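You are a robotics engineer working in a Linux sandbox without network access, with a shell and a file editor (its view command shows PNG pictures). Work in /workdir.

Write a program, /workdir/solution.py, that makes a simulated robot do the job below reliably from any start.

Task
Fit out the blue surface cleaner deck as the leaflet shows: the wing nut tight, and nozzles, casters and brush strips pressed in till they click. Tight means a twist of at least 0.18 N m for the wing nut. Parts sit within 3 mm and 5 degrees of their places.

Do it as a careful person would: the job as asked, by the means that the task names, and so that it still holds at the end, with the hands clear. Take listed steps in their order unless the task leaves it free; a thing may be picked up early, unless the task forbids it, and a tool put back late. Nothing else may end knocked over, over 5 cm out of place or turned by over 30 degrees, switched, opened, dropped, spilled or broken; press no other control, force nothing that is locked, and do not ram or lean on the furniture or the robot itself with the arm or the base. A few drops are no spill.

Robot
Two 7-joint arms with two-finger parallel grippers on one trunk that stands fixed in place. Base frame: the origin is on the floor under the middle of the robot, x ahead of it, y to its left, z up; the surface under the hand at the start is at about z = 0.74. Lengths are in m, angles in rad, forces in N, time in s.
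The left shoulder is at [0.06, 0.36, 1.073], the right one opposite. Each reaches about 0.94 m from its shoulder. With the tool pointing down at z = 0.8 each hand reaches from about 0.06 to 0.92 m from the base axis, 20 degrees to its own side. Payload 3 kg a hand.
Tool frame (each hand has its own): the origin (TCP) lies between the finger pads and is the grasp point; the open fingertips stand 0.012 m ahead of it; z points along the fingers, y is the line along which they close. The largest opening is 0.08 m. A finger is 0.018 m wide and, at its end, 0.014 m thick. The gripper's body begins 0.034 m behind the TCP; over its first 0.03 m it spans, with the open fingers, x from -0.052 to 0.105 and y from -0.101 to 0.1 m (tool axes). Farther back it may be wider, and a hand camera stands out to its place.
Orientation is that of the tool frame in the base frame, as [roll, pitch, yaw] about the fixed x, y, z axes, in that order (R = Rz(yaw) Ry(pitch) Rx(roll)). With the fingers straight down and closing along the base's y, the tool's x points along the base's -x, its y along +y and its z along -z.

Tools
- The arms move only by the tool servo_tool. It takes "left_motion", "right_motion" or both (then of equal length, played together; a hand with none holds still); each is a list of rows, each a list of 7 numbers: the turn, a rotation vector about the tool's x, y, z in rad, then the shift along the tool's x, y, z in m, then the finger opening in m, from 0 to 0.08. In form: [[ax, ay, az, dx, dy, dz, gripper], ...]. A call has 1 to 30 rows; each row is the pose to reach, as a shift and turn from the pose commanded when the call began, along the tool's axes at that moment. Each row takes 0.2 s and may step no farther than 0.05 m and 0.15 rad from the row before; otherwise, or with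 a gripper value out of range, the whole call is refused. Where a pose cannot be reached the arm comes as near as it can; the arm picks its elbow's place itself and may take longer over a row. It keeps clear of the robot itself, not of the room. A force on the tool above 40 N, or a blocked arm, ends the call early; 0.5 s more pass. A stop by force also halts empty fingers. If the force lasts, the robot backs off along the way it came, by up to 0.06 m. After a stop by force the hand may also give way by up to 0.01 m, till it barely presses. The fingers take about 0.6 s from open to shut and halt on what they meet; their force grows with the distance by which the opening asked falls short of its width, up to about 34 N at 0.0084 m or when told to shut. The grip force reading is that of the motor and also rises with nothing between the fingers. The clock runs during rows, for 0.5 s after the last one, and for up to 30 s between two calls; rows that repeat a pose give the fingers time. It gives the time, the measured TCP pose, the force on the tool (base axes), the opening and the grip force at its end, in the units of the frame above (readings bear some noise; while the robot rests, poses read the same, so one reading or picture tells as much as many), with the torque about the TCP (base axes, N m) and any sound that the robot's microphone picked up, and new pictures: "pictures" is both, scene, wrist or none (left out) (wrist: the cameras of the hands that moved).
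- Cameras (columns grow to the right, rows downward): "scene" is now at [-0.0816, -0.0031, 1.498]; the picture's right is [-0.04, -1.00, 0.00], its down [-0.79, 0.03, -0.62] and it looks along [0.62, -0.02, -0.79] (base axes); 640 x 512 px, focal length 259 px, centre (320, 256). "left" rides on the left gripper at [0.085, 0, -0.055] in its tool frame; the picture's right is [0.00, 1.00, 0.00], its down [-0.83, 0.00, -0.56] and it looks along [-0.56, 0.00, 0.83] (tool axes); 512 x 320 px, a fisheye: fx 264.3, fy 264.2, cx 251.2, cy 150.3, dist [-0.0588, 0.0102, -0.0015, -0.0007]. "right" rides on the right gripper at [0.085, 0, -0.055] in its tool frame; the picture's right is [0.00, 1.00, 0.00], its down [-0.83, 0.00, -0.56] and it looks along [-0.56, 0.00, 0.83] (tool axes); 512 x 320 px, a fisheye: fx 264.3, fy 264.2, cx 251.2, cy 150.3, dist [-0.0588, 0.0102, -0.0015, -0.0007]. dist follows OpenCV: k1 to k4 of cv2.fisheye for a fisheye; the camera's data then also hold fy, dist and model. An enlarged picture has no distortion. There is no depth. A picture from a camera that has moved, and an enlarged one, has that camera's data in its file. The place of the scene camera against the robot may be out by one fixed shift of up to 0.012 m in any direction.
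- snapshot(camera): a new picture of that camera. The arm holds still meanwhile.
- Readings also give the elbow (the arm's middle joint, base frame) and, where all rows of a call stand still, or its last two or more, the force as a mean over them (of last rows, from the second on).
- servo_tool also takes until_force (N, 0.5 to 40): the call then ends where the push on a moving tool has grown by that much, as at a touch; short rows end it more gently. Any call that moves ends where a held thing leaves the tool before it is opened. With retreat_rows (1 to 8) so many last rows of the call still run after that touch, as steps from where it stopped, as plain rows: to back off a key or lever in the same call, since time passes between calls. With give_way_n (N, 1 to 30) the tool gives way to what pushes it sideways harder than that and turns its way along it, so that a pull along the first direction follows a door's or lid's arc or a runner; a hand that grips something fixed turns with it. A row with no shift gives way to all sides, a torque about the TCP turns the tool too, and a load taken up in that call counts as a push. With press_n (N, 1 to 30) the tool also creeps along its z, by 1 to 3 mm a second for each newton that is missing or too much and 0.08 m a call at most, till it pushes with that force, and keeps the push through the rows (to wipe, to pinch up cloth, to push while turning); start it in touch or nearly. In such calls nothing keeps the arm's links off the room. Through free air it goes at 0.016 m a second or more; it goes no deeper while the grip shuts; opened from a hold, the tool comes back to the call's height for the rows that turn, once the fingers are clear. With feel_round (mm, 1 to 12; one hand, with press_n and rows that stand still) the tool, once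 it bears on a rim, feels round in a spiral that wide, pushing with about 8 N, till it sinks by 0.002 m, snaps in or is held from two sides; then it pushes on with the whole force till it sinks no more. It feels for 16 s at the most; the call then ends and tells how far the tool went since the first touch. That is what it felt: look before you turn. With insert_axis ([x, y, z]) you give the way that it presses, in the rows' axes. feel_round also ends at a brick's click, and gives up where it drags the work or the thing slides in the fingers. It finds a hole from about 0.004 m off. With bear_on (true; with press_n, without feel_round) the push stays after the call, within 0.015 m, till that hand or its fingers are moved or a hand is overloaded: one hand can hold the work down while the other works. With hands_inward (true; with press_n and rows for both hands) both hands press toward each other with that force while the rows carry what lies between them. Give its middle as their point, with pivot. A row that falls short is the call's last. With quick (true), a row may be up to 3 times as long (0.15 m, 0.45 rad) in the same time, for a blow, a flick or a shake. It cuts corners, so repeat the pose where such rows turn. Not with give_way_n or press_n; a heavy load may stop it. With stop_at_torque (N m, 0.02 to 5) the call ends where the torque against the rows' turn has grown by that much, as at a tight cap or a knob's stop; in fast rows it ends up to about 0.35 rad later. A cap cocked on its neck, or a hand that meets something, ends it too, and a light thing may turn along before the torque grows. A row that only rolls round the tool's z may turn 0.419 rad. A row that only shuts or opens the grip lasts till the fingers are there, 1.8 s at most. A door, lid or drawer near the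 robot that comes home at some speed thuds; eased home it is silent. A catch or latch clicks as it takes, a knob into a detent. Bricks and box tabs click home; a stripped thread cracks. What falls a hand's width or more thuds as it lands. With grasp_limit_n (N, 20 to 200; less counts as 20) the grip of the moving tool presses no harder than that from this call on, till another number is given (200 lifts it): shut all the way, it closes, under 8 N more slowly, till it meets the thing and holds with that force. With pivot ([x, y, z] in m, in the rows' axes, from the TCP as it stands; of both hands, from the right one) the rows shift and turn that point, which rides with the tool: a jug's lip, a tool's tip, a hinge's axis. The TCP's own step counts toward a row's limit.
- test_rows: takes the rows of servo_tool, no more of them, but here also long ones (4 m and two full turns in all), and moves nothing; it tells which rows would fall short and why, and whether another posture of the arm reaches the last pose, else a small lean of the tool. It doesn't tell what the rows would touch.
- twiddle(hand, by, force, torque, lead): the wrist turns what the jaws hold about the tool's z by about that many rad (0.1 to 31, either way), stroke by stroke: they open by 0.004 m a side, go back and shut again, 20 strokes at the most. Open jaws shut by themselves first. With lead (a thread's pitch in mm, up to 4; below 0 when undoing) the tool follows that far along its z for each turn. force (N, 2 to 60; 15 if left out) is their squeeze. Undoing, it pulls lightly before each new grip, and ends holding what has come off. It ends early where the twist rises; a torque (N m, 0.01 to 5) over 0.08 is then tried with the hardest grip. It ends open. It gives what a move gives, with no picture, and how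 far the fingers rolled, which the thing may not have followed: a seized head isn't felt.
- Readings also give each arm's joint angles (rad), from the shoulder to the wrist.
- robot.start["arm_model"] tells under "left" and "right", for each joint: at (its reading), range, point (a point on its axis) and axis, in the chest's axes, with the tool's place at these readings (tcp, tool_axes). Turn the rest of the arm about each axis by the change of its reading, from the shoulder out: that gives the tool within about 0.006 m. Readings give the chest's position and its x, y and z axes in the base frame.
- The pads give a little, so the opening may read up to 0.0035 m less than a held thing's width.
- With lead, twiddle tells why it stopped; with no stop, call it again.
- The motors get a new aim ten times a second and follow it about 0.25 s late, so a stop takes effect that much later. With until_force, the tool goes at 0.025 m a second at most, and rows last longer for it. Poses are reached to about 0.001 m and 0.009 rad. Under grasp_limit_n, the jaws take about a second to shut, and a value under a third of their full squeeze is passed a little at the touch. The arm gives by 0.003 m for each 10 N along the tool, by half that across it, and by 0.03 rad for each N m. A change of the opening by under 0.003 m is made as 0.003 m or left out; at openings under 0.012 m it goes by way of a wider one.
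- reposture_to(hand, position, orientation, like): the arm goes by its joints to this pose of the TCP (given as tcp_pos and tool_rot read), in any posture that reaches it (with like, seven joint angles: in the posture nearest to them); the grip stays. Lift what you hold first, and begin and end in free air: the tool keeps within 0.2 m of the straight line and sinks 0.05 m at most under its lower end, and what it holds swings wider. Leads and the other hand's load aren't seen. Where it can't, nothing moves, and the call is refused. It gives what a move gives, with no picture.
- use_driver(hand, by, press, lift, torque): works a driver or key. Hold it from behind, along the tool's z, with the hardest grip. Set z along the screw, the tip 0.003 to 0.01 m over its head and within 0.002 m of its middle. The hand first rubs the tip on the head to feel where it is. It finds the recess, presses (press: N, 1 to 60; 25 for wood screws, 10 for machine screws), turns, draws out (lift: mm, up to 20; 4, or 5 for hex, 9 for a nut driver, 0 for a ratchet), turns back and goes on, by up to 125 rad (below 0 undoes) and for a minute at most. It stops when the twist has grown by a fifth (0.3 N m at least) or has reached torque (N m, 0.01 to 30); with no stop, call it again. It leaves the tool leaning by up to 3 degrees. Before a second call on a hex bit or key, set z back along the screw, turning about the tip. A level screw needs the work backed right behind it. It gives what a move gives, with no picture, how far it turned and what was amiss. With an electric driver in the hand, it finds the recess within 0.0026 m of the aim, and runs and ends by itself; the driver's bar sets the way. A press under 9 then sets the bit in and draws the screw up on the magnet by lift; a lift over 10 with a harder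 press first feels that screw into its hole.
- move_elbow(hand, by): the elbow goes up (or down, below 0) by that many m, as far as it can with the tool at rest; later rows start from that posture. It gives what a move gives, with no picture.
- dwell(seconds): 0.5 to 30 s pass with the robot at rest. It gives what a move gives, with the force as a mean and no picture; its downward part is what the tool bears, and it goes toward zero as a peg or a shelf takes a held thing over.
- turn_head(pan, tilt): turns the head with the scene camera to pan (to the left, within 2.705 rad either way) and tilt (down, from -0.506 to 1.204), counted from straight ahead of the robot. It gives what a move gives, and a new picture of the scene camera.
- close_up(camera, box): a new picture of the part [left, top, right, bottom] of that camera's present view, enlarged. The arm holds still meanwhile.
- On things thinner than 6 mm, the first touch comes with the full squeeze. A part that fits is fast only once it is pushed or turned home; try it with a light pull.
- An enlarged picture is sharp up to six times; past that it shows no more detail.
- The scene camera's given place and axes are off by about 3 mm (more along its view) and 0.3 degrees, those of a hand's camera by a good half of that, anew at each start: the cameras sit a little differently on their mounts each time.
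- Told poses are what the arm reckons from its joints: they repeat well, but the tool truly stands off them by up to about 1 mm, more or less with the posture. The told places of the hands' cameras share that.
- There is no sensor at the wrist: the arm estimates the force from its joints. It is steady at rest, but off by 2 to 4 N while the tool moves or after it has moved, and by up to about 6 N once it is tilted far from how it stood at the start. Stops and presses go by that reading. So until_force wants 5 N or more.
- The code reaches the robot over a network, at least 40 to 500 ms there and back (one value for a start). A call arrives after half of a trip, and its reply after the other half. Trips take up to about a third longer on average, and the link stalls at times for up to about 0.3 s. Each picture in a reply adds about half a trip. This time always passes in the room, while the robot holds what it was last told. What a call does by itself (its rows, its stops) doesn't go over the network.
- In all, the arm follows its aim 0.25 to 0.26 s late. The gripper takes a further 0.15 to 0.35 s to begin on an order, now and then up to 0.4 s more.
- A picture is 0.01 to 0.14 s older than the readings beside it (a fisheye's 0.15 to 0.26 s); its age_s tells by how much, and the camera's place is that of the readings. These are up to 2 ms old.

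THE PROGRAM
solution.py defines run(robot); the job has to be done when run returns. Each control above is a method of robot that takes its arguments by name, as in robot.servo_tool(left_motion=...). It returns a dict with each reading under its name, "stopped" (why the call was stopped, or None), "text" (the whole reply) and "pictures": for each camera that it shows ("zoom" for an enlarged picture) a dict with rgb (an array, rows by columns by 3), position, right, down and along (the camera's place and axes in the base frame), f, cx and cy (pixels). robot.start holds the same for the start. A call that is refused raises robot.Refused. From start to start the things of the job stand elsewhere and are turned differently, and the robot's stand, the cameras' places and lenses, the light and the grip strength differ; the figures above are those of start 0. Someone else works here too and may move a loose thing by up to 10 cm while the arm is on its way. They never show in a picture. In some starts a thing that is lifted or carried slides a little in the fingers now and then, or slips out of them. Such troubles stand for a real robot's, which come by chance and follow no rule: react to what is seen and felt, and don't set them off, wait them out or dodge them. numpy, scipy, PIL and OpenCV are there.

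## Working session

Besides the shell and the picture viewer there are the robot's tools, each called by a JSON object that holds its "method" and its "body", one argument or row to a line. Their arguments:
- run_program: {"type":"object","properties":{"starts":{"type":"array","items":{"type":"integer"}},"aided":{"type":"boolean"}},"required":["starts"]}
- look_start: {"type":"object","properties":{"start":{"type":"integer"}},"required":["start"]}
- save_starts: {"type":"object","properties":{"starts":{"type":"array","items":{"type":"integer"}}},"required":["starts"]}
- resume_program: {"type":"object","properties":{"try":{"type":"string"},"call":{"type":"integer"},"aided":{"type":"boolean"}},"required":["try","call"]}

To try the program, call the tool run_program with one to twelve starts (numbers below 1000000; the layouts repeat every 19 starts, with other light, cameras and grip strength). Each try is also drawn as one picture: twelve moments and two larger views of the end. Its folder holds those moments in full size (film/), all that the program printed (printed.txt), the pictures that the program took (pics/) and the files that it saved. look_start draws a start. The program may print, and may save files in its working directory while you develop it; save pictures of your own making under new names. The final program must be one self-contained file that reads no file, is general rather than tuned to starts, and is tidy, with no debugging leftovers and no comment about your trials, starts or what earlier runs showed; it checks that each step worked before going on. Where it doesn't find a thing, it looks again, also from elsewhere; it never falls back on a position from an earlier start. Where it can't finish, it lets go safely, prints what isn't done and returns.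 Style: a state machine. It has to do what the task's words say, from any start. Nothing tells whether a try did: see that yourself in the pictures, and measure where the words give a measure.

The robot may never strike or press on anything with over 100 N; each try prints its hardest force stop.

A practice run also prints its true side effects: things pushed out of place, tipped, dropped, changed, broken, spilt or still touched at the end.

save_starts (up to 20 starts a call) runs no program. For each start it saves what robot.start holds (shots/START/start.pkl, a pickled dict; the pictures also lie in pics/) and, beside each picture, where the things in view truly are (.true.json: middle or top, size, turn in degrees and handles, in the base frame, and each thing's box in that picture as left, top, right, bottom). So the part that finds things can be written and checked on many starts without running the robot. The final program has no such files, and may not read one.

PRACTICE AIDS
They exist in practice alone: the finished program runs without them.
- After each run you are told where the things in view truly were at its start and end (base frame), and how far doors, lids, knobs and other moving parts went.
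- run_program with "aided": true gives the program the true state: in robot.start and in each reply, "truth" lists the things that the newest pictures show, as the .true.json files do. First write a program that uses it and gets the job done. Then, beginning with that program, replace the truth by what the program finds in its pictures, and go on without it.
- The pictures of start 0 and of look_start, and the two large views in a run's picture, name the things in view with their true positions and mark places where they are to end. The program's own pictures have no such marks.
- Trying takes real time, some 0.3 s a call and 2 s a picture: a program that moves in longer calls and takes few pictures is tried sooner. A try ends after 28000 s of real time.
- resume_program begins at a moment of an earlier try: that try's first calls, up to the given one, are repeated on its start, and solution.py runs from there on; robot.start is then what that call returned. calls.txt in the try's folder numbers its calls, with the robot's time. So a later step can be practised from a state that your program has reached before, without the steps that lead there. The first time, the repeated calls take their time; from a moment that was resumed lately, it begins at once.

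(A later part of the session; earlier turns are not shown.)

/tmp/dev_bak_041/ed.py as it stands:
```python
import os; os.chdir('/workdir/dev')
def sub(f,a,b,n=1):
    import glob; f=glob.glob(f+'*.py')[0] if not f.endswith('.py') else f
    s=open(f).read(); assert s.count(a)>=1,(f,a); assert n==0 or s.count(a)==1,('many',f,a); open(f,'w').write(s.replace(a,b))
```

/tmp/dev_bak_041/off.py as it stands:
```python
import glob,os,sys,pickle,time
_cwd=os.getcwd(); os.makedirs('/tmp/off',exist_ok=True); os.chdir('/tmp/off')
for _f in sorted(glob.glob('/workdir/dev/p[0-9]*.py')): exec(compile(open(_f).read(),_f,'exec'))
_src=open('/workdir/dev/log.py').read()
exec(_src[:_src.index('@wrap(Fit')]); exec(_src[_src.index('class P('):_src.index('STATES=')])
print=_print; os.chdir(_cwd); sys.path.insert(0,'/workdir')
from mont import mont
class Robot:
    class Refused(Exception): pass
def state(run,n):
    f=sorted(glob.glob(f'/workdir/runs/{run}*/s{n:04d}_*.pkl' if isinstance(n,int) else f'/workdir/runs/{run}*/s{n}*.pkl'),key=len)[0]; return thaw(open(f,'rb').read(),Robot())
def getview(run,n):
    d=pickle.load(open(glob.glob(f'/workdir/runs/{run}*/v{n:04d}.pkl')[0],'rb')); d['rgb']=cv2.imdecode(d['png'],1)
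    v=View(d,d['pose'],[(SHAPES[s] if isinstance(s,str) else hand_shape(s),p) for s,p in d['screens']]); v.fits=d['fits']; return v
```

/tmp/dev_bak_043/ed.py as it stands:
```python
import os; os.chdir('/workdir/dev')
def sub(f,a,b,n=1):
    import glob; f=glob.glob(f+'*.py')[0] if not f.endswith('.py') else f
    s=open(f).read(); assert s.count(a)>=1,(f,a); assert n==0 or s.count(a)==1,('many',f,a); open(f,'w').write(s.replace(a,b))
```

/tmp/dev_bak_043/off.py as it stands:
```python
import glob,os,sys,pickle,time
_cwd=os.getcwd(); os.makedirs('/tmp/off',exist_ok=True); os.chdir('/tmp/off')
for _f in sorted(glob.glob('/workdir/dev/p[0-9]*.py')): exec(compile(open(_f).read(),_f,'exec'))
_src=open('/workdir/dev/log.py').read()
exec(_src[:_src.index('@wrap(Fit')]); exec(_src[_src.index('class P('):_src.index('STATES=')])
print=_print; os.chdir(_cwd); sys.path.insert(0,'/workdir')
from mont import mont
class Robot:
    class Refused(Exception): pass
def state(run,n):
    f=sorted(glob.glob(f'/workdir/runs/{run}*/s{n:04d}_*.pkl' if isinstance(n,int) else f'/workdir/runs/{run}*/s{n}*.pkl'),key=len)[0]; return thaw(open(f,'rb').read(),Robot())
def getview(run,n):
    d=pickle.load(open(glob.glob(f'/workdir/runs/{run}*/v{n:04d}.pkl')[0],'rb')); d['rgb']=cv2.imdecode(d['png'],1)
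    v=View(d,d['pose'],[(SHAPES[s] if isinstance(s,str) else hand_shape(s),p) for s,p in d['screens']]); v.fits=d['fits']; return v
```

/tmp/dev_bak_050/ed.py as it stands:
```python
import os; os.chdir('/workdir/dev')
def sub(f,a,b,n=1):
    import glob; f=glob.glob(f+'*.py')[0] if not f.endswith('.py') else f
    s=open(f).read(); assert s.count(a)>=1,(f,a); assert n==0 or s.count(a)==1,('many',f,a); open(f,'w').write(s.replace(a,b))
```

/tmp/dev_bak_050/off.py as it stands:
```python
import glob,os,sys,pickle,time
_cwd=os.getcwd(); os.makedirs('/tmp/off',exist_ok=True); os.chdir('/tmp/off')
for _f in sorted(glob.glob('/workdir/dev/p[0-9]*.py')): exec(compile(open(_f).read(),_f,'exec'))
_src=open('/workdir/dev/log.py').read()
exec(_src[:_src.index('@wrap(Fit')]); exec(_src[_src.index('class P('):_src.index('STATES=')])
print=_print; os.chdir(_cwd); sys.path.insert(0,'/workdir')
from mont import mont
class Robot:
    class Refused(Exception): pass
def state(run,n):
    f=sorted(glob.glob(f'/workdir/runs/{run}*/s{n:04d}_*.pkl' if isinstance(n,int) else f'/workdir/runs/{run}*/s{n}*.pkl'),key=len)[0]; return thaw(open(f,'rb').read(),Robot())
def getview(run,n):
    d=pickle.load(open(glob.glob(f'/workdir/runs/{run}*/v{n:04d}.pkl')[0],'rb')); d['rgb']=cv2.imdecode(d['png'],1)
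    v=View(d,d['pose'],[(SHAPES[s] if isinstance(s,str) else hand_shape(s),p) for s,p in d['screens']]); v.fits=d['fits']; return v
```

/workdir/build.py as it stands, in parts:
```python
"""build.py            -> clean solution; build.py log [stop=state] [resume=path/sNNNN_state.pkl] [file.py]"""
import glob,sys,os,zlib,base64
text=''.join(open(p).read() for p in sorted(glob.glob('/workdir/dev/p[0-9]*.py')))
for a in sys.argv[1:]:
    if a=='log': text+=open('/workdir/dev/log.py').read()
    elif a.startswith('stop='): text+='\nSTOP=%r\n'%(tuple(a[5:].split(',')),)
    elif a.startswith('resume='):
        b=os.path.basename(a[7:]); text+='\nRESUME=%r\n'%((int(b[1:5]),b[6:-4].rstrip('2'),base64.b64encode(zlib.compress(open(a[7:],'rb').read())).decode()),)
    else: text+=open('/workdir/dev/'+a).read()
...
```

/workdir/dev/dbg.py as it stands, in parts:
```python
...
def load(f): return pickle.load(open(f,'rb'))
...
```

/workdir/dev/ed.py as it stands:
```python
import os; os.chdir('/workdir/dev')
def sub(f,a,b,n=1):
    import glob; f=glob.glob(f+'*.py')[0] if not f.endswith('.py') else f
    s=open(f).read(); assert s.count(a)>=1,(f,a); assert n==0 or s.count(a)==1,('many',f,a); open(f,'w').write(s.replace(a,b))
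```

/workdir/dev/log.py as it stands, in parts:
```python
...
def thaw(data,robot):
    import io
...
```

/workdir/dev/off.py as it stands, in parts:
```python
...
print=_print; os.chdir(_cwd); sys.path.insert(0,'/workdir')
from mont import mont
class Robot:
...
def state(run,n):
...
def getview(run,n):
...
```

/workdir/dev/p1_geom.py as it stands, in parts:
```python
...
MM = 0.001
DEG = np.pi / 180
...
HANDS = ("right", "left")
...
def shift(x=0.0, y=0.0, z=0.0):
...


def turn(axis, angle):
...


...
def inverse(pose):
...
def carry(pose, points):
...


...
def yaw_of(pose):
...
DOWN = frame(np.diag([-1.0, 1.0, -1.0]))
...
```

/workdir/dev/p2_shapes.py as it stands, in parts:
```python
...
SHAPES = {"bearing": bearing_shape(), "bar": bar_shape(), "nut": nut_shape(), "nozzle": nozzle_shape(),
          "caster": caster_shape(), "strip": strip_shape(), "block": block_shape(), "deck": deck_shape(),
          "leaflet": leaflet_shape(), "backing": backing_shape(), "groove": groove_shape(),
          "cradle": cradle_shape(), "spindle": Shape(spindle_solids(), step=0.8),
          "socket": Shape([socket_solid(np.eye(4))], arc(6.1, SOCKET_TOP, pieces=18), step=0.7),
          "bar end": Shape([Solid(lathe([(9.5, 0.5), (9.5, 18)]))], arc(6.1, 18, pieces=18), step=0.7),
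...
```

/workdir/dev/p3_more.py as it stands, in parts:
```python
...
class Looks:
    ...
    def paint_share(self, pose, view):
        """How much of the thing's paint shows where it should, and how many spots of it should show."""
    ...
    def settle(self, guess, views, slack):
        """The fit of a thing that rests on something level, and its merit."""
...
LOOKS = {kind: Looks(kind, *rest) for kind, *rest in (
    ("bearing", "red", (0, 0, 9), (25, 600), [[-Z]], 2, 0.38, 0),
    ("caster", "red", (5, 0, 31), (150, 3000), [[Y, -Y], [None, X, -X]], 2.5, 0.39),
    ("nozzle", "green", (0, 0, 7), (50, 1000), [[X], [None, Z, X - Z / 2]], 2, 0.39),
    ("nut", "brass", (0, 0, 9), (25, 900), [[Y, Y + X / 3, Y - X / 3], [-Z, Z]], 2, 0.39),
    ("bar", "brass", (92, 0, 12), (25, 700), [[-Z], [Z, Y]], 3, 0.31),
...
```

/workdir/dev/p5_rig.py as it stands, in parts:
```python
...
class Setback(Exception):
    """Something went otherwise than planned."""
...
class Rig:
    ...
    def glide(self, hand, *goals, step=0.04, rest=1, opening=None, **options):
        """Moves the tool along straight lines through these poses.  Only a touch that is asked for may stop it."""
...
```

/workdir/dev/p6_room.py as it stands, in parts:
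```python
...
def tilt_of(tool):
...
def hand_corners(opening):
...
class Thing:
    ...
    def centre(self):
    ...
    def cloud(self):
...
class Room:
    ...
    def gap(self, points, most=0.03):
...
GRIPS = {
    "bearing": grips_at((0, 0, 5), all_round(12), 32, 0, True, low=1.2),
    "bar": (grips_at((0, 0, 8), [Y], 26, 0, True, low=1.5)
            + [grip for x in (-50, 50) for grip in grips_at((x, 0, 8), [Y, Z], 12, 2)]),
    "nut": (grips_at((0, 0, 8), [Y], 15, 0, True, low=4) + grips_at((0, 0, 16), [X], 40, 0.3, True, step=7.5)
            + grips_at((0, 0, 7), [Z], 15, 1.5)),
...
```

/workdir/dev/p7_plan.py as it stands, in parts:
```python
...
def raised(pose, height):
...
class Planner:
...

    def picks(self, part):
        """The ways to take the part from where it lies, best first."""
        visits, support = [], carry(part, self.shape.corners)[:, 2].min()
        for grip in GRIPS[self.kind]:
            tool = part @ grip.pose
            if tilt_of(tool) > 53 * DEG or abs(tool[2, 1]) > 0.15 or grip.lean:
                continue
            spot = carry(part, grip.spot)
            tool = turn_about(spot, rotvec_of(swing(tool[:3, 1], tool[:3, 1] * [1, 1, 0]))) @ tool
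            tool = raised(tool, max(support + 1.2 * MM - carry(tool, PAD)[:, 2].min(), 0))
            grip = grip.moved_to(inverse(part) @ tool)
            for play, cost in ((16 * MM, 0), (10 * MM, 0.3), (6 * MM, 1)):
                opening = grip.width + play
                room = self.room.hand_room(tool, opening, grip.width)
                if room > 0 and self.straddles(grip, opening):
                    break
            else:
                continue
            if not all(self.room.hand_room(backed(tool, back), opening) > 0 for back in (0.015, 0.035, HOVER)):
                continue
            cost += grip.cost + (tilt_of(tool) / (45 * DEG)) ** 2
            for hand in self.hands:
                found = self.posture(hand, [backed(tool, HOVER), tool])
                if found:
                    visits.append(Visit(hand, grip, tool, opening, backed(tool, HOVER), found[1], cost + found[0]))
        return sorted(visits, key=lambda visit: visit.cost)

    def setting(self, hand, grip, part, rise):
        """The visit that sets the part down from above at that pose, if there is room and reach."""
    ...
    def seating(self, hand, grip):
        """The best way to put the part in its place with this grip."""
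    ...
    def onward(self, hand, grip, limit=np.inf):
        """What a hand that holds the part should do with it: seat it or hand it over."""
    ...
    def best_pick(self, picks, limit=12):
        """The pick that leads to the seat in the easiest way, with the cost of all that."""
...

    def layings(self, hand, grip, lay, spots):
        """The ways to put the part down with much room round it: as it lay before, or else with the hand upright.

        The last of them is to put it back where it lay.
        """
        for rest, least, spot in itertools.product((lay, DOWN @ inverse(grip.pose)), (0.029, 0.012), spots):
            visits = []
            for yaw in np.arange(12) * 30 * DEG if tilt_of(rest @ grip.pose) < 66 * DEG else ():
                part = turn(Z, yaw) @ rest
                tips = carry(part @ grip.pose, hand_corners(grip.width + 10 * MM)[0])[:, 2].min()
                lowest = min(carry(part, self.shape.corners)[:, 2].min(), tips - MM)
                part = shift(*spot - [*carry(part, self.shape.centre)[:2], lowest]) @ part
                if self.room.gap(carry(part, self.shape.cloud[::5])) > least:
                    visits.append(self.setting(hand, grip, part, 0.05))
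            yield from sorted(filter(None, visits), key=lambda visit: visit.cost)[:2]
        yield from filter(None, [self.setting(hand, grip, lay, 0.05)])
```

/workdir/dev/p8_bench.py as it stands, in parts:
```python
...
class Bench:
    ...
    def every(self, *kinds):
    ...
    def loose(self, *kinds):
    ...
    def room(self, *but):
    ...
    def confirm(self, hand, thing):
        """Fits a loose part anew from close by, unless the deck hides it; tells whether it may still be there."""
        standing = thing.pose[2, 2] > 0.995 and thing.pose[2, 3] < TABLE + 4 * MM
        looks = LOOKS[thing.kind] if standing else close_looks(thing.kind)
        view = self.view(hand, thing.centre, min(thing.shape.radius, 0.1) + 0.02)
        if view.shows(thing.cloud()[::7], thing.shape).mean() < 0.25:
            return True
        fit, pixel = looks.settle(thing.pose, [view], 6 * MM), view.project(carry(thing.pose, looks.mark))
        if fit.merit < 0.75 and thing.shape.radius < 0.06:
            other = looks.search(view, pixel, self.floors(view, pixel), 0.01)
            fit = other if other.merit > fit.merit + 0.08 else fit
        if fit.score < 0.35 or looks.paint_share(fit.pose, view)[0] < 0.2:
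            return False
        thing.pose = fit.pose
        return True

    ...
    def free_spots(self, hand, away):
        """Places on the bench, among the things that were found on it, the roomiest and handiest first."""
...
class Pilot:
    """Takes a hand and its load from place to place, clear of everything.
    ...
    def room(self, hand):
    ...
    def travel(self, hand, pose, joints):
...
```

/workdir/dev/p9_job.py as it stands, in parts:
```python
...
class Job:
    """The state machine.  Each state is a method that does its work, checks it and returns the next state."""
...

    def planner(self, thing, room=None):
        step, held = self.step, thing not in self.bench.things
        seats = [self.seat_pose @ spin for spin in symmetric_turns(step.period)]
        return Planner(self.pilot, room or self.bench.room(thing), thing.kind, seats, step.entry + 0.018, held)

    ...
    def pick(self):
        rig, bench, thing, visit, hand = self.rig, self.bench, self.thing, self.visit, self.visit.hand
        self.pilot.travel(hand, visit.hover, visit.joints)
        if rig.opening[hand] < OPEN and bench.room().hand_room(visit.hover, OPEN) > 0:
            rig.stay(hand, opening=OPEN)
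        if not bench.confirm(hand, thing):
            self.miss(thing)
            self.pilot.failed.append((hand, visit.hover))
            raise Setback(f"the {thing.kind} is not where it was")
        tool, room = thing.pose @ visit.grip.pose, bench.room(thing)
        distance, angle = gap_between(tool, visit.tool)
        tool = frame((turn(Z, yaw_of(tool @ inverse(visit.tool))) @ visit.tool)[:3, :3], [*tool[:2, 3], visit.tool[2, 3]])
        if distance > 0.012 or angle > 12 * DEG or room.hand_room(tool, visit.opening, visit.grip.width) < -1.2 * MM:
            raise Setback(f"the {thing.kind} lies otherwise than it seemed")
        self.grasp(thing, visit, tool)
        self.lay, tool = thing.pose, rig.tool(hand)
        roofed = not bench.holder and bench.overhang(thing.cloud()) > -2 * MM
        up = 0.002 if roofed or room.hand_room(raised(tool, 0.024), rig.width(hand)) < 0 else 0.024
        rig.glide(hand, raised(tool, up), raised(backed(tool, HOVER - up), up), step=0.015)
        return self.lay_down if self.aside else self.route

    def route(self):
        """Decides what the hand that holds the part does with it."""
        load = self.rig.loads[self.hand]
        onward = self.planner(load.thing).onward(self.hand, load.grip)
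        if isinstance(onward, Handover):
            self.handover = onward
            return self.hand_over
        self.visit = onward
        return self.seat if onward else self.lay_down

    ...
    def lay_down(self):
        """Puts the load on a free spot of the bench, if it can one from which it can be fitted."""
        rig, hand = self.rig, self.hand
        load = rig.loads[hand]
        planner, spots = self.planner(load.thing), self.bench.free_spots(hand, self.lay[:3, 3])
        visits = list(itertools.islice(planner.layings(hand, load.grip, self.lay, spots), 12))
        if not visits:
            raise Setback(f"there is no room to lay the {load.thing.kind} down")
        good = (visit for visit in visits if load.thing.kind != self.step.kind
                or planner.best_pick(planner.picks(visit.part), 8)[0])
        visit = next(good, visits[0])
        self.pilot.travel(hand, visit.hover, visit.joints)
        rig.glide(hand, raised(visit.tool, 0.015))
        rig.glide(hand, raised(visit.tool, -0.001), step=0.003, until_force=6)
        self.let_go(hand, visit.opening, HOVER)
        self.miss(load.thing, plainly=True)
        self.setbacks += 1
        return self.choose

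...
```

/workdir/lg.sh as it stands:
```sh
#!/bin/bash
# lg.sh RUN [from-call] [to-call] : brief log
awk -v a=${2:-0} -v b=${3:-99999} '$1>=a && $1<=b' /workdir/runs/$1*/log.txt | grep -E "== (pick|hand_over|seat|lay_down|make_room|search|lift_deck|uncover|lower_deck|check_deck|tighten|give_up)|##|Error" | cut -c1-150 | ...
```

View /workdir/v/a.png

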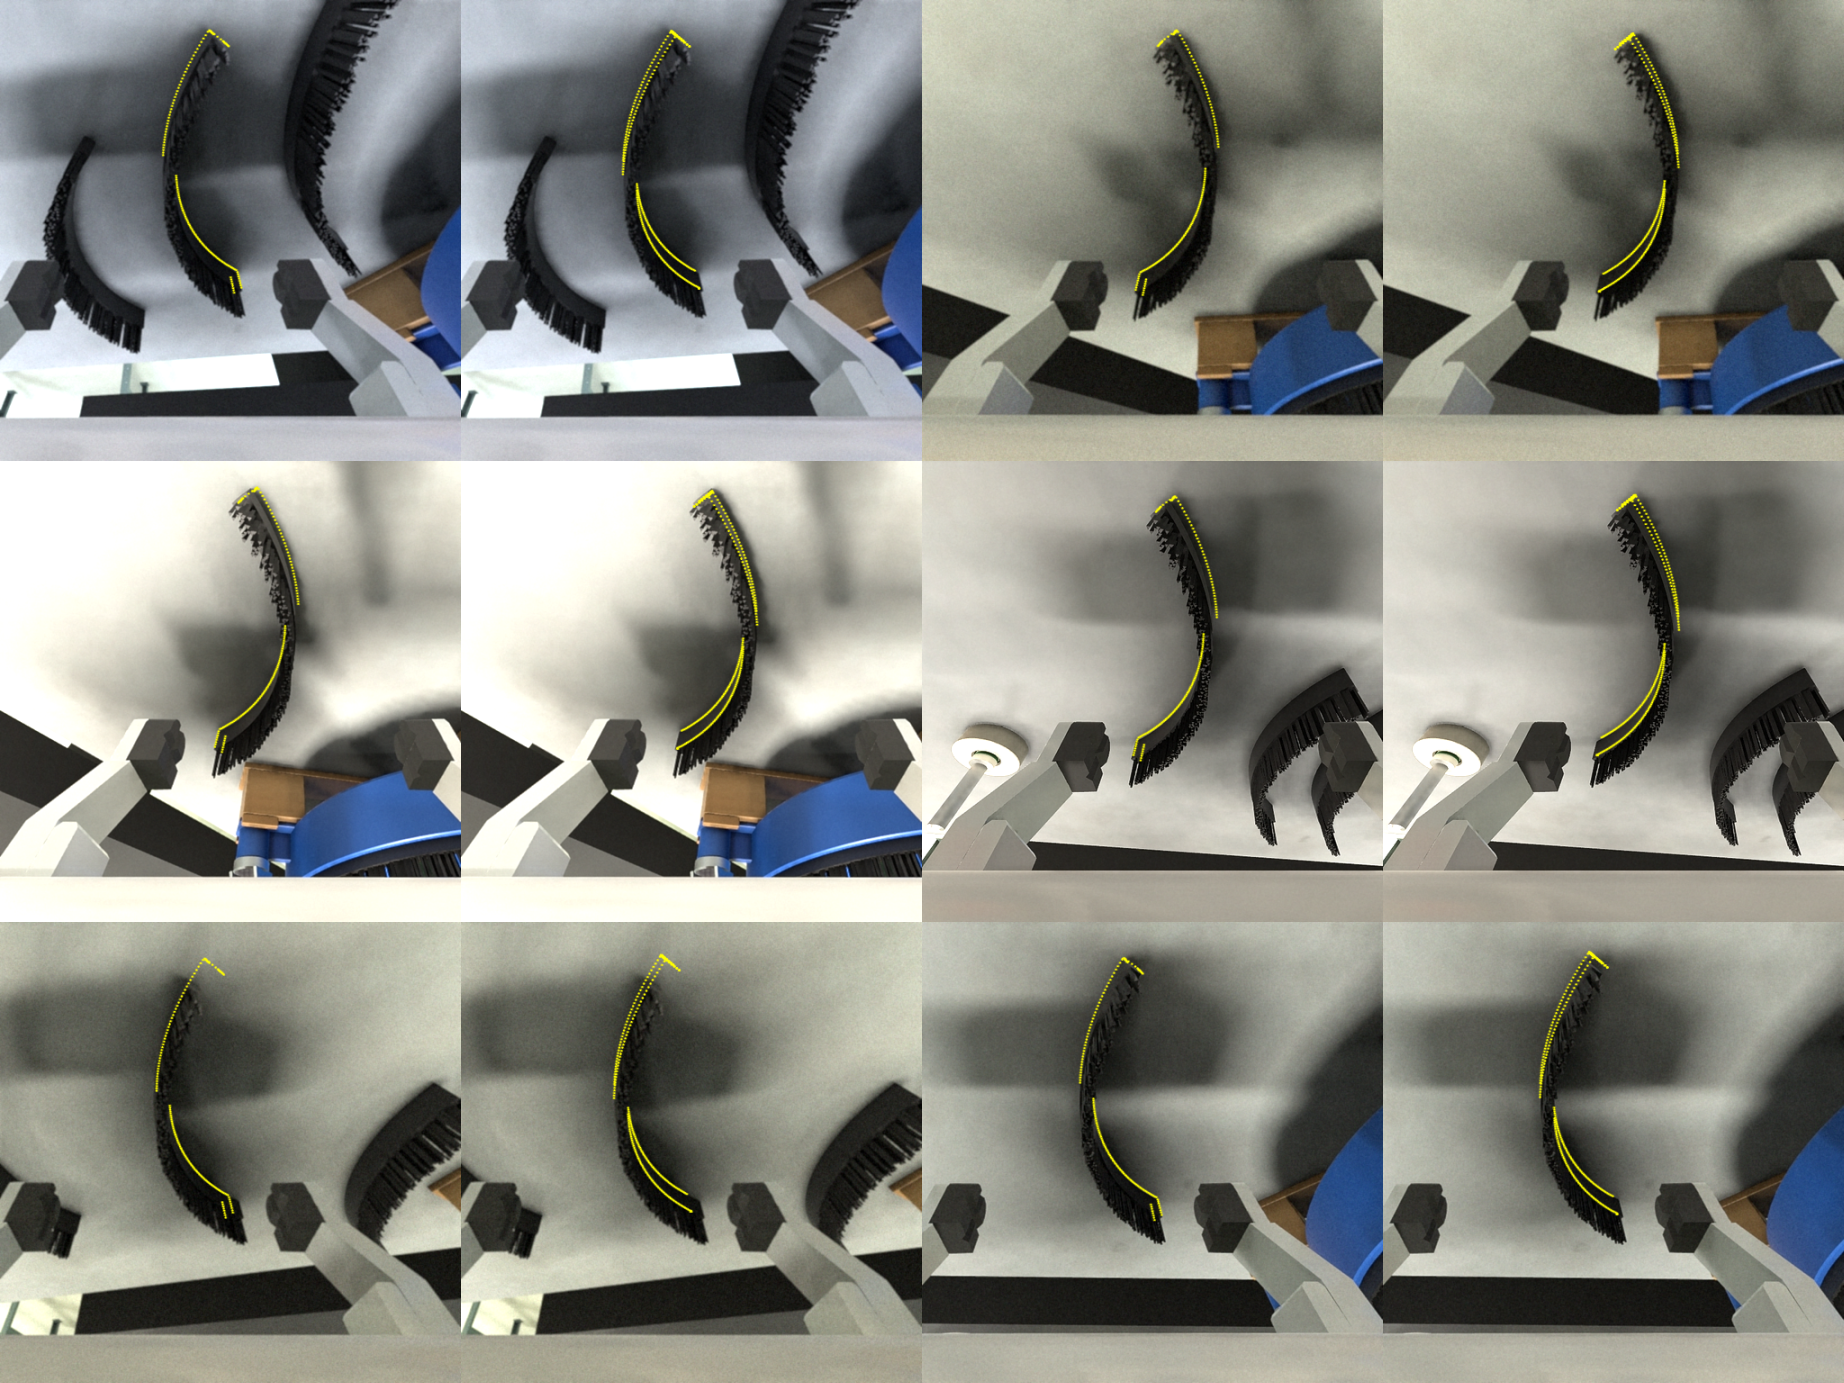

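```bash
cd /workdir; cat > /tmp/c2.py <<'EOF'
exec(open('/workdir/dev/off.py').read())
np.set_printoptions(precision=1,suppress=True)
SHAPES['clutter']=SHAPES['stand']
C=pickle.load(open('/workdir/dev/confset.pkl','rb'))
def rel(p,q):
    c=np.array([.128,0,0]); d=(carry(inverse(q)@p,c)-c)/MM
    return np.array([d[0],d[1],yaw_of(inverse(q)@p)/DEG])
out=[]
for c in sorted(C,key=lambda c:c['old']):
    v=getview(c['run'],c['n'])
    f0=LOOKS['strip'].settle(c['prior'],[v],6*MM)
    G=[c['prior']@turn(Z,a/128) for a in (0,-4,4,-8,8,-12,12)]
    f=max((LOOKS['strip'].settle(g,[v],6*MM) for g in G),key=lambda f:f.merit)
    g=max((LOOKS['backing'].settle(g,[v],6*MM) for g in G+[f.pose]),key=lambda f:f.merit)
    out.append((f0.score,f.score,g.score,*rel(f.pose,f0.pose),*rel(g.pose,f.pose),LOOKS['strip'].paint_share(f.pose,v)[0]))
    if len(out)<14 or abs(out[-1][4])>2 or abs(out[-1][7])>2: print(c['run'],c['n'],f"{f0.score:.2f} {f.score:.2f} {g.score:.2f} paint {out[-1][-1]:.2f}",rel(f.pose,f0.pose),rel(g.pose,f.pose))
np.set_printoptions(precision=2); print(np.median(out,0),np.min(out,0))
EOF
python /tmp/c2.py
```

```text
050_start44 589 0.35 0.42 0.57 paint 0.89 [-0.8 -2.8 -0.7] [ 1.5  2.9 -0.1]
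050_start38 635 0.36 0.47 0.73 paint 0.95 [ 0.5 -1.8 -0.5] [-0.7  0.7  1.6]
043_start17 810 0.37 0.37 0.78 paint 0.97 [0. 0. 0.] [-0.8 -0.3  1.7]
050_start43 502 0.37 0.37 0.40 paint 0.96 [0. 0. 0.] [ 0.  -0.3  1. ]
050_start38 515 0.38 0.43 0.62 paint 0.92 [-2.2  3.7  3.2] [3.7 5.3 1.6]
043_start12 784 0.41 0.57 0.61 paint 0.92 [0.3 1.1 0.3] [ 0.4 -0.5 -0.6]
050_start42 575 0.45 0.55 0.53 paint 0.85 [ 1.2 -7.  -1.6] [-2.3 21.6  8.6]
050_start44 652 0.46 0.50 0.56 paint 0.85 [0.4 1.3 0.4] [-1.2  0.4 -2. ]
043_start12 737 0.48 0.52 0.60 paint 0.95 [ 0.1  0.  -0. ] [ 0.2 -1.3 -0.3]
043_start17 766 0.49 0.53 0.54 paint 0.95 [ 0.2 -1.7 -0.5] [-0.3  1.9  0.3]
050_start44 613 0.49 0.49 0.52 paint 0.96 [-0. -0. -0.] [-0.3  7.   3.5]
050_start42 760 0.50 0.53 0.70 paint 0.86 [-0.1 -1.4 -0.3] [-0.8  1.5 -1.1]
050_start42 635 0.51 0.51 0.59 paint 0.94 [ 0. -0. -0.] [ 0.9 -2.1 -0.3]
043_start3 524 0.53 0.54 0.60 paint 0.95 [0.4 2.4 0.8] [ 0.9 -4.4 -1. ]
050_start40 551 0.53 0.62 0.63 paint 0.88 [-0.2  3.2  1.3] [1.3 1.8 0.2]
050_start38 586 0.54 0.59 0.68 paint 0.89 [ -1.6 -13.3  -3.6] [ 0.4 12.   4.8]
050_start38 559 0.55 0.55 0.65 paint 0.92 [ 0.  -2.6 -1.2] [1.4 0.2 1.1]
050_start38 491 0.57 0.61 0.51 paint 0.95 [ 0.3 -1.7 -0.7] [-0.9  3.   1.9]
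050_start40 639 0.57 0.60 0.63 paint 0.92 [-0.7 11.7  4.9] [  0.1 -12.4  -4.9]
043_start12 672 0.60 0.60 0.67 paint 0.94 [-0.  0.  0.] [ 1.6 -2.1 -0.1]
043_start12 648 0.61 0.62 0.60 paint 0.95 [ 0.3 -2.4 -0.9] [1.  4.2 0.9]
043_start3 590 0.64 0.68 0.69 paint 0.98 [-0.   2.4  1.1] [ 0.1 -2.7 -1.1]
037_start1 599 0.66 0.80 0.73 paint 0.94 [0.  2.6 1. ] [ 0.6 -4.  -0.9]
039_start1 226 0.66 0.67 0.81 paint 0.90 [ 0.2 -2.1 -0.7] [-0.2 10.   4.6]
043_start3 550 0.66 0.76 0.64 paint 0.83 [ 0.2 -3.6 -1.4] [0.8 5.1 1.2]
050_start42 513 0.66 0.66 0.57 paint 0.98 [0. 0. 0.] [0.2 4.2 1.6]
050_start43 526 0.66 0.66 0.72 paint 0.94 [0.2 1.9 0.7] [ 1.2 -4.  -0.7]
049_start26 563 0.69 0.71 0.58 paint 0.95 [0.1 2.8 1.2] [ 0.8 -4.2 -0.8]
039_start1 250 0.70 0.70 0.81 paint 0.94 [-0. -0. -0.] [ 0.4 -2.8 -1. ]
049_start26 646 0.73 0.79 0.74 paint 0.86 [ 0.3 -3.9 -1.5] [0.8 5.5 1.2]
043_start17 715 0.74 0.79 0.76 paint 0.87 [ 0.2 -3.8 -1.5] [0.7 5.2 1.2]
050_start40 593 0.74 0.83 0.74 paint 0.89 [ 0.1 -2.5 -1. ] [0.9 4.  0.6]
050_start42 547 0.74 0.75 0.71 paint 0.95 [0.  0.1 0.1] [0.2 2.7 0.9]
049_start26 593 0.76 0.76 0.69 paint 0.94 [-0. -0. -0.] [-0.1 -7.  -3.3]
043_start17 740 0.77 0.81 0.77 paint 0.85 [ 0.1 -3.  -1.3] [0.9 4.5 1. ]
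050_start43 599 0.78 0.78 0.73 paint 0.97 [-0.  0.  0.] [-0.1  2.4  1.2]
050_start44 724 0.78 0.81 0.74 paint 0.94 [ 0.3 -2.6 -1. ] [0.8 4.3 0.9]
[ 0.66  0.67  0.69  0.   -0.   -0.    0.14  0.08  0.02  0.95] [  0.35   0.37   0.4   -2.16 -13.32  -3.59  -2.35 -12.4   -4.85   0.83]
```

```bash
cd /workdir/dev; python - <<'EOF'
from ed import *
sub('p8','''        if fit.score < 0.35 or looks.paint_share(fit.pose, view)[0] < 0.2:
            return False
''','''        paint = looks.paint_share(fit.pose, view)[0]
        if fit.score < min(0.48 - 0.23 * paint, 0.35) or paint < 0.2:
            return False
''')
EOF
cd ..; ./lg.sh 050_start42 495 690 | grep -E "==|##" | grep -vE "route|recover|choose|search" | cut -c1-150; ls runs/050_start42/*lay_down*
```

```text
 497 1689 == lay_down
 508 1812 == make_room
 508 1824 == pick strip left tilt 0 cost 0.0 at [0.711, 0.206, 0.768] spot [128.0, 0.0, 20.0] w 8 aside
 517 1847 == lay_down
 543 2060 == make_room
 543 2072 == pick strip left tilt 0 cost 0.0 at [0.665, 0.281, 0.768] spot [128.0, 0.0, 20.0] w 8 aside
 551 2093 == lay_down
 568 2224 == make_room
 568 2240 == pick strip left tilt 0 cost 0.0 at [0.795, 0.348, 0.768] spot [128.0, 0.0, 20.0] w 8 aside
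 579 2262 == lay_down
 590 2355 == make_room
 590 2367 == pick strip left tilt 0 cost 0.0 at [0.703, 0.31, 0.768] spot [128.0, 0.0, 20.0] w 8 aside
 597 2385 == lay_down
 609 2476 == make_room
 609 2488 == pick strip left tilt 0 cost 0.0 at [0.732, 0.284, 0.768] spot [128.0, 0.0, 20.0] w 8 aside
 617 2506 == lay_down
 628 2563 == pick strip right tilt 15 cost 1.4 at [0.625, 0.238, 0.77] spot [126.0, -24.0, 20.0] w 8 
 639 2588 == seat strip right tilt 15 cost 1.7 at [0.84, -0.094, 0.839] spot [126.0, -24.0, 20.0] w 8 
 643 2599 ## seat: the strip has slid in the fingers
 643 2600 == seat strip right tilt 15 cost 1.5 at [0.84, -0.097, 0.835] spot [126.0, -24.0, 20.0] w 8 
 651 2621 ## seat: the strip did not go home
 651 2621 == lay_down
 666 2669 == pick strip right tilt 15 cost 0.6 at [0.603, -0.446, 0.77] spot [126.0, -24.0, 20.0] w 8 
 674 2685 == seat strip right tilt 15 cost 1.8 at [0.841, -0.095, 0.839] spot [126.0, -24.0, 20.0] w 8 
 689 2716 ## strip fitted
 689 2738 == pick strip right tilt 0 cost 0.6 at [0.52, -0.264, 0.768] spot [126.0, -24.0, 20.0] w 8 
runs/050_start42/s0079_lay_down.pkl
runs/050_start42/s0435_lay_down.pkl
runs/050_start42/s0497_lay_down.pkl
runs/050_start42/s0517_lay_down.pkl
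runs/050_start42/s0551_lay_down.pkl
runs/050_start42/s0579_lay_down.pkl
runs/050_start42/s0597_lay_down.pkl
runs/050_start42/s0617_lay_down.pkl
runs/050_start42/s0651_lay_down.pkl
runs/050_start42/s0746_lay_down.pkl
```

```bash
cd /workdir; cat > /tmp/l.py <<'EOF'
exec(open('/workdir/dev/off.py').read())
np.set_printoptions(precision=3,suppress=True)
for n in (497,551):
    j=state('050_start42',f'{n:04d}_lay'); hand=j.hand; load=j.rig.loads[hand]
    planner=j.planner(load.thing); spots=j.bench.free_spots(hand,j.lay[:3,3])
    print(n,hand,[ (t.kind,t.centre[:2]) for t in j.bench.loose()+j.bench.every('block','stand','deck')])
    t0=time.time()
    for h in HANDS:
        print(h,[(round(tilt_of(g.pose)/DEG),round(g.spot[1]*1e3),round(v.cost,1)) for g in planner.fitting for v in [planner.seating(h,g)] if v],time.time()-t0)
    for k,v in enumerate(planner.layings(hand,load.grip,j.lay,spots)):
        t1=time.time(); picks=planner.picks(v.part); t2=time.time(); b,c=planner.best_pick(picks,12)
        print(k,carry(v.part,load.thing.shape.centre)[:2],round(yaw_of(v.part)/DEG),len(picks),sum(p.hand=='right' for p in picks),round(c,1),'%.1f %.1f %.1f'%(t2-t1,time.time()-t2,time.time()-t0))
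        if k>=22: break
EOF
python /tmp/l.py
```

```text
497 left [('strip', array([0.659, 0.118])), ('strip', array([0.668, 0.264])), ('strip', array([0.711, 0.189])), ('deck', array([ 0.715, -0.071])), ('block', array([ 0.74 , -0.325]))]
right [(15, -24, np.float64(1.7))] 0.05622410774230957
left [] 0.07191681861877441
0 [0.808 0.336] 168 116 0 12 1.3 0.0 1.4
1 [0.808 0.336] 78 96 0 12 1.2 0.0 2.6
2 [0.848 0.246] 168 89 0 12 1.5 0.0 4.1
3 [0.848 0.246] -162 92 0 12 1.6 0.0 5.7
4 [0.838 0.296] 168 104 0 12 1.4 0.0 7.1
5 [0.838 0.296] -102 76 0 12 2.0 0.0 9.2
6 [ 0.538 -0.284] -162 130 102 12 1.7 0.0 10.9
7 [0.758 0.356] 78 116 0 12 1.4 0.0 12.3
8 [0.758 0.356] -72 115 0 12 1.4 0.0 13.7
9 [0.858 0.196] 168 55 0 12 1.7 0.0 15.5
10 [0.818 0.226] 18 78 0 12 1.8 0.0 17.4
11 [0.808 0.306] -102 94 0 12 1.5 0.0 19.0
12 [0.808 0.306] 48 96 0 12 1.4 0.0 20.3
13 [0.818 0.256] -162 101 0 12 1.6 0.0 22.0
14 [0.778 0.326] 48 114 0 12 1.4 0.0 23.7
15 [0.778 0.326] 78 108 0 12 1.4 0.0 25.0
16 [0.808 0.336] 168 116 0 12 1.0 0.0 26.3
17 [0.808 0.336] 78 96 0 12 0.9 0.0 27.2
18 [0.848 0.246] 168 89 0 12 1.3 0.0 28.5
19 [0.848 0.246] -162 92 0 12 1.3 0.0 29.8
20 [0.838 0.296] 168 104 0 12 1.1 0.0 30.9
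21 [0.838 0.296] 138 87 0 12 1.3 0.0 32.2
22 [ 0.538 -0.284] 108 134 76 12 1.9 0.0 34.1
551 left [('strip', array([0.659, 0.118])), ('strip', array([0.812, 0.344])), ('strip', array([0.778, 0.176])), ('deck', array([ 0.715, -0.071])), ('block', array([ 0.74 , -0.325]))]
right [(15, -24, np.float64(1.7))] 0.05921006202697754
left [] 0.07828545570373535
0 [ 0.538 -0.284] -171 150 110 12 1.8 0.0 1.9
1 [0.738 0.326] -171 133 0 12 1.7 0.0 3.8
2 [0.678 0.246] 99 155 23 12 1.8 0.0 5.7
3 [0.678 0.246] 129 157 28 12 1.8 0.0 7.5
4 [0.708 0.286] -51 137 12 12 1.6 0.0 9.8
5 [0.708 0.286] -141 117 0 12 1.5 0.0 11.3
6 [ 0.538 -0.284] 99 144 76 12 1.7 0.0 13.1
7 [ 0.538 -0.284] -171 150 110 12 1.3 0.0 14.4
8 [0.738 0.326] -171 133 0 12 1.3 0.0 15.9
9 [0.738 0.326] 159 132 0 12 1.6 0.0 17.4
10 [0.678 0.246] 99 155 23 12 1.3 0.0 18.8
11 [0.678 0.246] 129 157 28 12 1.4 0.0 20.2
12 [ 0.558 -0.254] -171 75 69 12 1.8 0.0 22.2
13 [ 0.558 -0.254] 9 49 48 2.4 1.8 0.0 24.1
14 [0.848 0.246] -171 62 0 12 1.8 0.0 25.9
15 [0.758 0.286] -141 96 0 12 1.7 0.0 27.7
16 [0.758 0.356] 159 128 0 12 1.6 0.0 29.4
17 [0.778 0.266] -141 102 0 12 1.8 0.0 31.4
18 [0.708 0.286] -30 137 7 12 1.7 0.0 34.2
19 [0.708 0.286] 60 130 0 12 1.6 0.0 35.8
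20 [ 0.538 -0.284] 90 140 74 12 1.7 0.0 37.6
21 [ 0.538 -0.284] 180 160 112 12 1.7 0.0 39.3
22 [0.738 0.326] -30 112 0 12 1.5 0.0 40.9
```

```bash
cd /workdir/dev; grep -n "self.planner(\|\.picks\b" p9_job.py log.py | wc -l; python - <<'EOF'
from ed import *
sub('p7','''    def picks(self, part):
        """The ways to take the part from where it lies, best first."""
        visits, support = [], carry(part, self.shape.corners)[:, 2].min()
        for grip in GRIPS[self.kind]:
''','''    def picks(self, part, grips=None):
        """The ways to take the part from where it lies, with any grip or one of these, best first."""
        visits, support = [], carry(part, self.shape.corners)[:, 2].min()
        for grip in GRIPS[self.kind] if grips is None else grips:
''')
sub('p7','''    def layings(self, hand, grip, lay, spots):
        """The ways to put the part down with much room round it: as it lay before, or else with the hand upright.

        The last of them is to put it back where it lay.
        """
''','''    def layings(self, hand, grip, lay, spots, each):
        """The ways to put the part down with much room round it, so many at each spot.

        It rests as it lay before, or else with the hand upright.  The last way is to put it back where it lay.
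        """
''')
sub('p7','''key=lambda visit: visit.cost)[:2]
        yield from filter(None, [self.setting(hand, grip, lay, 0.05)])''','''key=lambda visit: visit.cost)[:each]
        yield from filter(None, [self.setting(hand, grip, lay, 0.05)])

    def useful(self, layings):
        """The first laying from which one hand gets the part to its seat, or else one from which two hands do."""
        ready = [grip for grip in self.fitting if any(self.seating(hand, grip) for hand in self.hands)]
        for grips, each, most in ((ready, 12, 300), (None, 2, 12)):
            for visit in itertools.islice(layings(each), most):
                if self.best_pick(self.picks(visit.part, grips), 8)[0]:
                    return visit
        return None''')
sub('p9','''    def planner(self, thing, room=None):
        step, held = self.step, thing not in self.bench.things
''','''    def planner(self, thing, room=None, held=False):
        step = self.step
''')
sub('p9','''        onward = self.planner(load.thing).onward(self.hand, load.grip)''','''        onward = self.planner(load.thing, held=True).onward(self.hand, load.grip)''')
sub('p9','''        planner, spots = self.planner(load.thing), self.bench.free_spots(hand, self.lay[:3, 3])
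        visits = list(itertools.islice(planner.layings(hand, load.grip, self.lay, spots), 12))
        if not visits:
            raise Setback(f"there is no room to lay the {load.thing.kind} down")
        good = (visit for visit in visits if load.thing.kind != self.step.kind
                or planner.best_pick(planner.picks(visit.part), 8)[0])
        visit = next(good, visits[0])
''','''        spots = self.bench.free_spots(hand, self.lay[:3, 3])
        layings = functools.partial(self.planner(load.thing, held=True).layings, hand, load.grip, self.lay, spots)
        visit = load.thing.kind == self.step.kind and self.planner(load.thing).useful(layings) or next(layings(1), None)
        if not visit:
            raise Setback(f"there is no room to lay the {load.thing.kind} down")
''')
EOF
grep -n "self.planner(" p9_job.py; cat > /tmp/l.py <<'EOF'
exec(open('/workdir/dev/off.py').read())
SHAPES['clutter']=SHAPES['stand']
np.set_printoptions(precision=3,suppress=True)
import resource
for f in sorted(glob.glob('/workdir/runs/0[45][09]*/s*_lay_down.pkl')):
    run=f.split('/')[3]
    try: j=thaw(open(f,'rb').read(),Robot())
    except Exception as e: continue
    hand=j.hand; load=j.rig.loads[hand]
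    if load.thing.kind!=j.step.kind: continue
    t0=time.time(); spots=j.bench.free_spots(hand,j.lay[:3,3])
    layings = functools.partial(j.planner(load.thing, held=True).layings, hand, load.grip, j.lay, spots)
    v=j.planner(load.thing).useful(layings)
    print(run,f[-18:-13],load.thing.kind,hand,v and carry(v.part,load.thing.shape.centre)[:2],'%.0fs'%(time.time()-t0),resource.getrusage(0).ru_maxrss//1024,flush=True)
EOF
timeout 560 python /tmp/l.py
```

```text
16
154:        planner = self.planner(thing, self.bench.bare_room())
159:        options = [(pick, thing) for thing in things for pick in find(self.planner(thing), thing.pose)]
204:        planner = self.planner(handle)
390:            planner = self.planner(thing)
405:        in_the_way = [other for other, thing in near if self.planner(thing, self.bench.room(thing, other)).picks(thing.pose)]
486:        onward = self.planner(load.thing, held=True).onward(self.hand, load.grip)
522:        layings = functools.partial(self.planner(load.thing, held=True).layings, hand, load.grip, self.lay, spots)
523:        visit = load.thing.kind == self.step.kind and self.planner(load.thing).useful(layings) or next(layings(1), None)
561:        planner, options = self.planner(nut), []
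049_start19 s0082 bar right [ 0.734 -0.331] 0s 137
049_start19 s0125 nut right [ 0.734 -0.331] 12s 137
049_start25 s0173 bar right None 6s 137
049_start26 s0120 nut right [ 0.447 -0.414] 8s 137
049_start26 s0408 caster right [ 0.677 -0.274] 7s 137
049_start26 s0478 caster right [ 0.677 -0.274] 7s 137
049_start26 s0626 strip right [ 0.447 -0.414] 1s 137
050_start38 s0367 caster right [ 0.733 -0.33 ] 6s 137
050_start38 s0432 caster right [ 0.733 -0.33 ] 6s 137
050_start38 s0543 strip left [0.463 0.22 ] 1s 137
050_start38 s0617 strip left [0.503 0.17 ] 1s 137
050_start40 s0233 nozzle left [0.618 0.301] 9s 137
050_start40 s0441 caster right [ 0.358 -0.339] 7s 137
050_start40 s0572 strip left [0.498 0.171] 1s 137
050_start40 s0622 strip right [ 0.358 -0.339] 1s 137
050_start42 s0079 bar right [ 0.568 -0.454] 0s 137
050_start42 s0435 caster right [ 0.538 -0.284] 7s 137
050_start42 s0497 strip left [ 0.538 -0.244] 3s 137
050_start42 s0517 strip left [0.648 0.186] 2s 137
050_start42 s0551 strip left [ 0.558 -0.254] 2s 137
050_start42 s0579 strip left [0.648 0.186] 5s 137
050_start42 s0597 strip left [0.648 0.186] 6s 137
050_start42 s0617 strip left [0.628 0.266] 0s 137
050_start42 s0651 strip right [ 0.568 -0.454] 0s 137
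050_start42 s0746 strip left [0.608 0.166] 1s 137
050_start43 s0440 caster right [ 0.372 -0.339] 6s 137
050_start43 s0584 strip left [0.502 0.151] 1s 137
050_start44 s0147 nut left [0.557 0.178] 2s 137
050_start44 s0432 caster right [ 0.517 -0.242] 8s 137
050_start44 s0495 caster right [ 0.517 -0.242] 8s 137
050_start44 s0638 strip left [0.567 0.208] 1s 137
050_start44 s0707 strip right [ 0.537 -0.392] 1s 137
```

```bash
cd /workdir/dev; python - <<'EOF'
from ed import *
s=open('p7_plan.py').read()
a=s.index("    def layings(")
s=s[:a]+'''    def layings(self, hand, grip, rests, spots, each):
        """The ways to put the part down with much room round it, resting in one of these ways; so many at each spot."""
        for rest, least, spot in itertools.product(rests, (0.029, 0.012), spots):
            visits = []
            for yaw in np.arange(12) * 30 * DEG if tilt_of(rest @ grip.pose) < 66 * DEG else ():
                part = turn(Z, yaw) @ rest
                tips = carry(part @ grip.pose, hand_corners(grip.width + 10 * MM)[0])[:, 2].min()
                lowest = min(carry(part, self.shape.corners)[:, 2].min(), tips - MM)
                part = shift(*spot - [*carry(part, self.shape.centre)[:2], lowest]) @ part
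                if self.room.gap(carry(part, self.shape.cloud[::5])) > least:
                    visits.append(self.setting(hand, grip, part, 0.05))
            yield from sorted(filter(None, visits), key=lambda visit: visit.cost)[:each]

    def useful(self, layings, directly):
        """The first of these layings from which the part gets to its seat, if asked without changing hands."""
        grips = [grip for grip in self.fitting if any(self.seating(hand, grip) for hand in self.hands)] if directly else None
        return next((visit for visit in layings if self.best_pick(self.picks(visit.part, grips), 8)[0]), None)
'''
open('p7_plan.py','w').write(s)
s=open('p9_job.py').read()
a=s.index("        spots = self.bench.free_spots"); b=s.index("        self.pilot.travel(hand, visit.hover, visit.joints)\n        rig.glide(hand, raised(visit.tool, 0.015))")
s=s[:a]+'''        now, later = self.planner(load.thing, held=True), self.planner(load.thing)
        spots, upright = self.bench.free_spots(hand, self.lay[:3, 3]), DOWN @ inverse(load.grip.pose)
        visits = list(itertools.islice(now.layings(hand, load.grip, (self.lay, upright), spots, 2), 12))
        visit = visits[0] if visits else now.setting(hand, load.grip, self.lay, 0.05)
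        if not visit:
            raise Setback(f"there is no room to lay the {load.thing.kind} down")
        if load.thing.kind == self.step.kind:
            every_way = itertools.islice(now.layings(hand, load.grip, (self.lay,), spots, 12), 300)
            visit = later.useful(every_way, directly=True) or later.useful(visits, directly=False) or visit
'''+s[b:]
open('p9_job.py','w').write(s)
EOF
cat > /tmp/l.py <<'EOF'
exec(open('/workdir/dev/off.py').read())
SHAPES['clutter']=SHAPES['stand']
np.set_printoptions(precision=3,suppress=True)
class Stop(Exception): pass
def tr(self,hand,pose,joints): raise Stop(pose)
Pilot.travel=tr
for f in sorted(glob.glob('/workdir/runs/0[45][09]*/s*_lay_down.pkl')):
    run=f.split('/')[3]
    try: j=thaw(open(f,'rb').read(),Robot())
    except Exception as e: continue
    hand=j.hand; load=j.rig.loads[hand]
    if load.thing.kind=='strip': continue
    t0=time.time()
    try: Job.lay_down(j)
    except Stop as e: p=e.args[0]; r=(p@inverse(load.grip.pose))[2,:3]
    print(run,f[-18:-13],load.thing.kind,hand,p[:2,3],r,j.lay[2,:3],j.lay[2,3].round(3),'%.0fs'%(time.time()-t0),flush=True)
EOF
timeout 560 python /tmp/l.py
```

```text
049_start19 s0082 bar right [ 0.734 -0.381] [ 0.001 -0.     1.   ] [ 0.001 -0.     1.   ] 0.74 1s
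049_start19 s0125 nut right [ 0.73  -0.335] [ 0.023 -1.     0.002] [ 0.023 -1.     0.002] 0.747 14s
049_start21 s0211 nut right [ 0.815 -0.334] [ 0.006 -1.    -0.005] [ 0.006 -1.    -0.005] 0.748 1s
049_start23 s0220 bar right [ 0.643 -0.441] [ 0.006 -0.038  0.999] [ 0.006 -0.038  0.999] 0.74 3s
049_start24 s0201 bar right [ 0.372 -0.359] [ 0.001 -0.001  1.   ] [ 0.001 -0.001  1.   ] 0.74 3s
049_start24 s0224 bar right [ 0.452 -0.488] [0.001 0.    1.   ] [0.001 0.    1.   ] 0.74 3s
049_start24 s0245 bar right [ 0.373 -0.359] [ 0.001 -0.     1.   ] [ 0.001 -0.     1.   ] 0.74 3s
049_start24 s0266 caster right [ 0.401 -0.472] [-0.031  0.999 -0.043] [-0.031  0.999 -0.043] 0.753 2s
049_start24 s0288 caster right [ 0.495 -0.537] [-0.022  0.999 -0.035] [-0.022  0.999 -0.035] 0.753 3s
049_start24 s0311 caster right [ 0.421 -0.485] [-0.035  0.998 -0.043] [-0.035  0.998 -0.043] 0.753 3s
049_start24 s0333 caster right [ 0.539 -0.526] [-0.029  0.999 -0.045] [-0.029  0.999 -0.045] 0.753 2s
049_start24 s0353 caster right [ 0.374 -0.461] [-0.03   0.999 -0.045] [-0.03   0.999 -0.045] 0.753 2s
049_start25 s0125 caster right [ 0.59  -0.382] [-0.006  0.999 -0.035] [-0.006  0.999 -0.035] 0.753 2s
049_start25 s0173 bar right [ 0.817 -0.19 ] [0.008 0.001 1.   ] [ 0.002 -0.001  1.   ] 0.74 5s
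049_start26 s0120 nut right [ 0.453 -0.414] [ 0.017 -1.     0.006] [ 0.017 -1.     0.006] 0.747 11s
049_start26 s0408 caster right [ 0.691 -0.274] [-0.016  0.998 -0.054] [-0.016  0.998 -0.054] 0.753 8s
049_start26 s0478 caster right [ 0.68  -0.274] [-0.029  0.998 -0.057] [-0.029  0.998 -0.057] 0.753 7s
050_start38 s0367 caster right [ 0.709 -0.329] [-0.008  0.999 -0.054] [-0.008  0.999 -0.054] 0.753 7s
050_start38 s0432 caster right [ 0.726 -0.333] [-0.035  0.999 -0.035] [-0.035  0.999 -0.035] 0.753 7s
050_start40 s0233 nozzle left [0.625 0.306] [-1.     0.003  0.003] [-1.     0.003  0.003] 0.751 9s
050_start40 s0441 caster right [ 0.36  -0.341] [-0.016  0.999 -0.047] [-0.016  0.999 -0.047] 0.753 8s
050_start42 s0079 bar right [ 0.618 -0.455] [ 0.001 -0.     1.   ] [ 0.001 -0.     1.   ] 0.74 2s
050_start42 s0435 caster right [ 0.54  -0.286] [-0.025  0.999 -0.028] [-0.025  0.999 -0.028] 0.753 5s
050_start43 s0440 caster right [ 0.374 -0.341] [-0.03   0.999 -0.039] [-0.03   0.999 -0.039] 0.753 7s
050_start44 s0147 nut left [0.557 0.175] [ 0.017 -0.56   0.828] [0.28  0.96  0.006] 0.748 4s
050_start44 s0432 caster right [ 0.514 -0.244] [-0.017  0.999 -0.036] [-0.017  0.999 -0.036] 0.753 7s
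050_start44 s0495 caster right [ 0.505 -0.257] [-0.033  0.999 -0.027] [-0.033  0.999 -0.027] 0.753 6s
```

```bash
cd /workdir; python build.py log; cat > /tmp/mon.sh <<'EOF'
#!/bin/bash
while true; do echo "$(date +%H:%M) $(free -m | awk '/Mem/{print $3}') $(ps -eo rss,comm --sort=-rss | head -7 | tail -6 | awk '{printf "%d ", $1/1024}')"; sleep 20; done > /tmp/mon.txt
EOF
chmod +x /tmp/mon.sh; nohup setsid /tmp/mon.sh >/dev/null 2>&1 &
df -h /workdir | tail -1
```

```text
/dev/vda        252G  6.0G   76G   8% /
```

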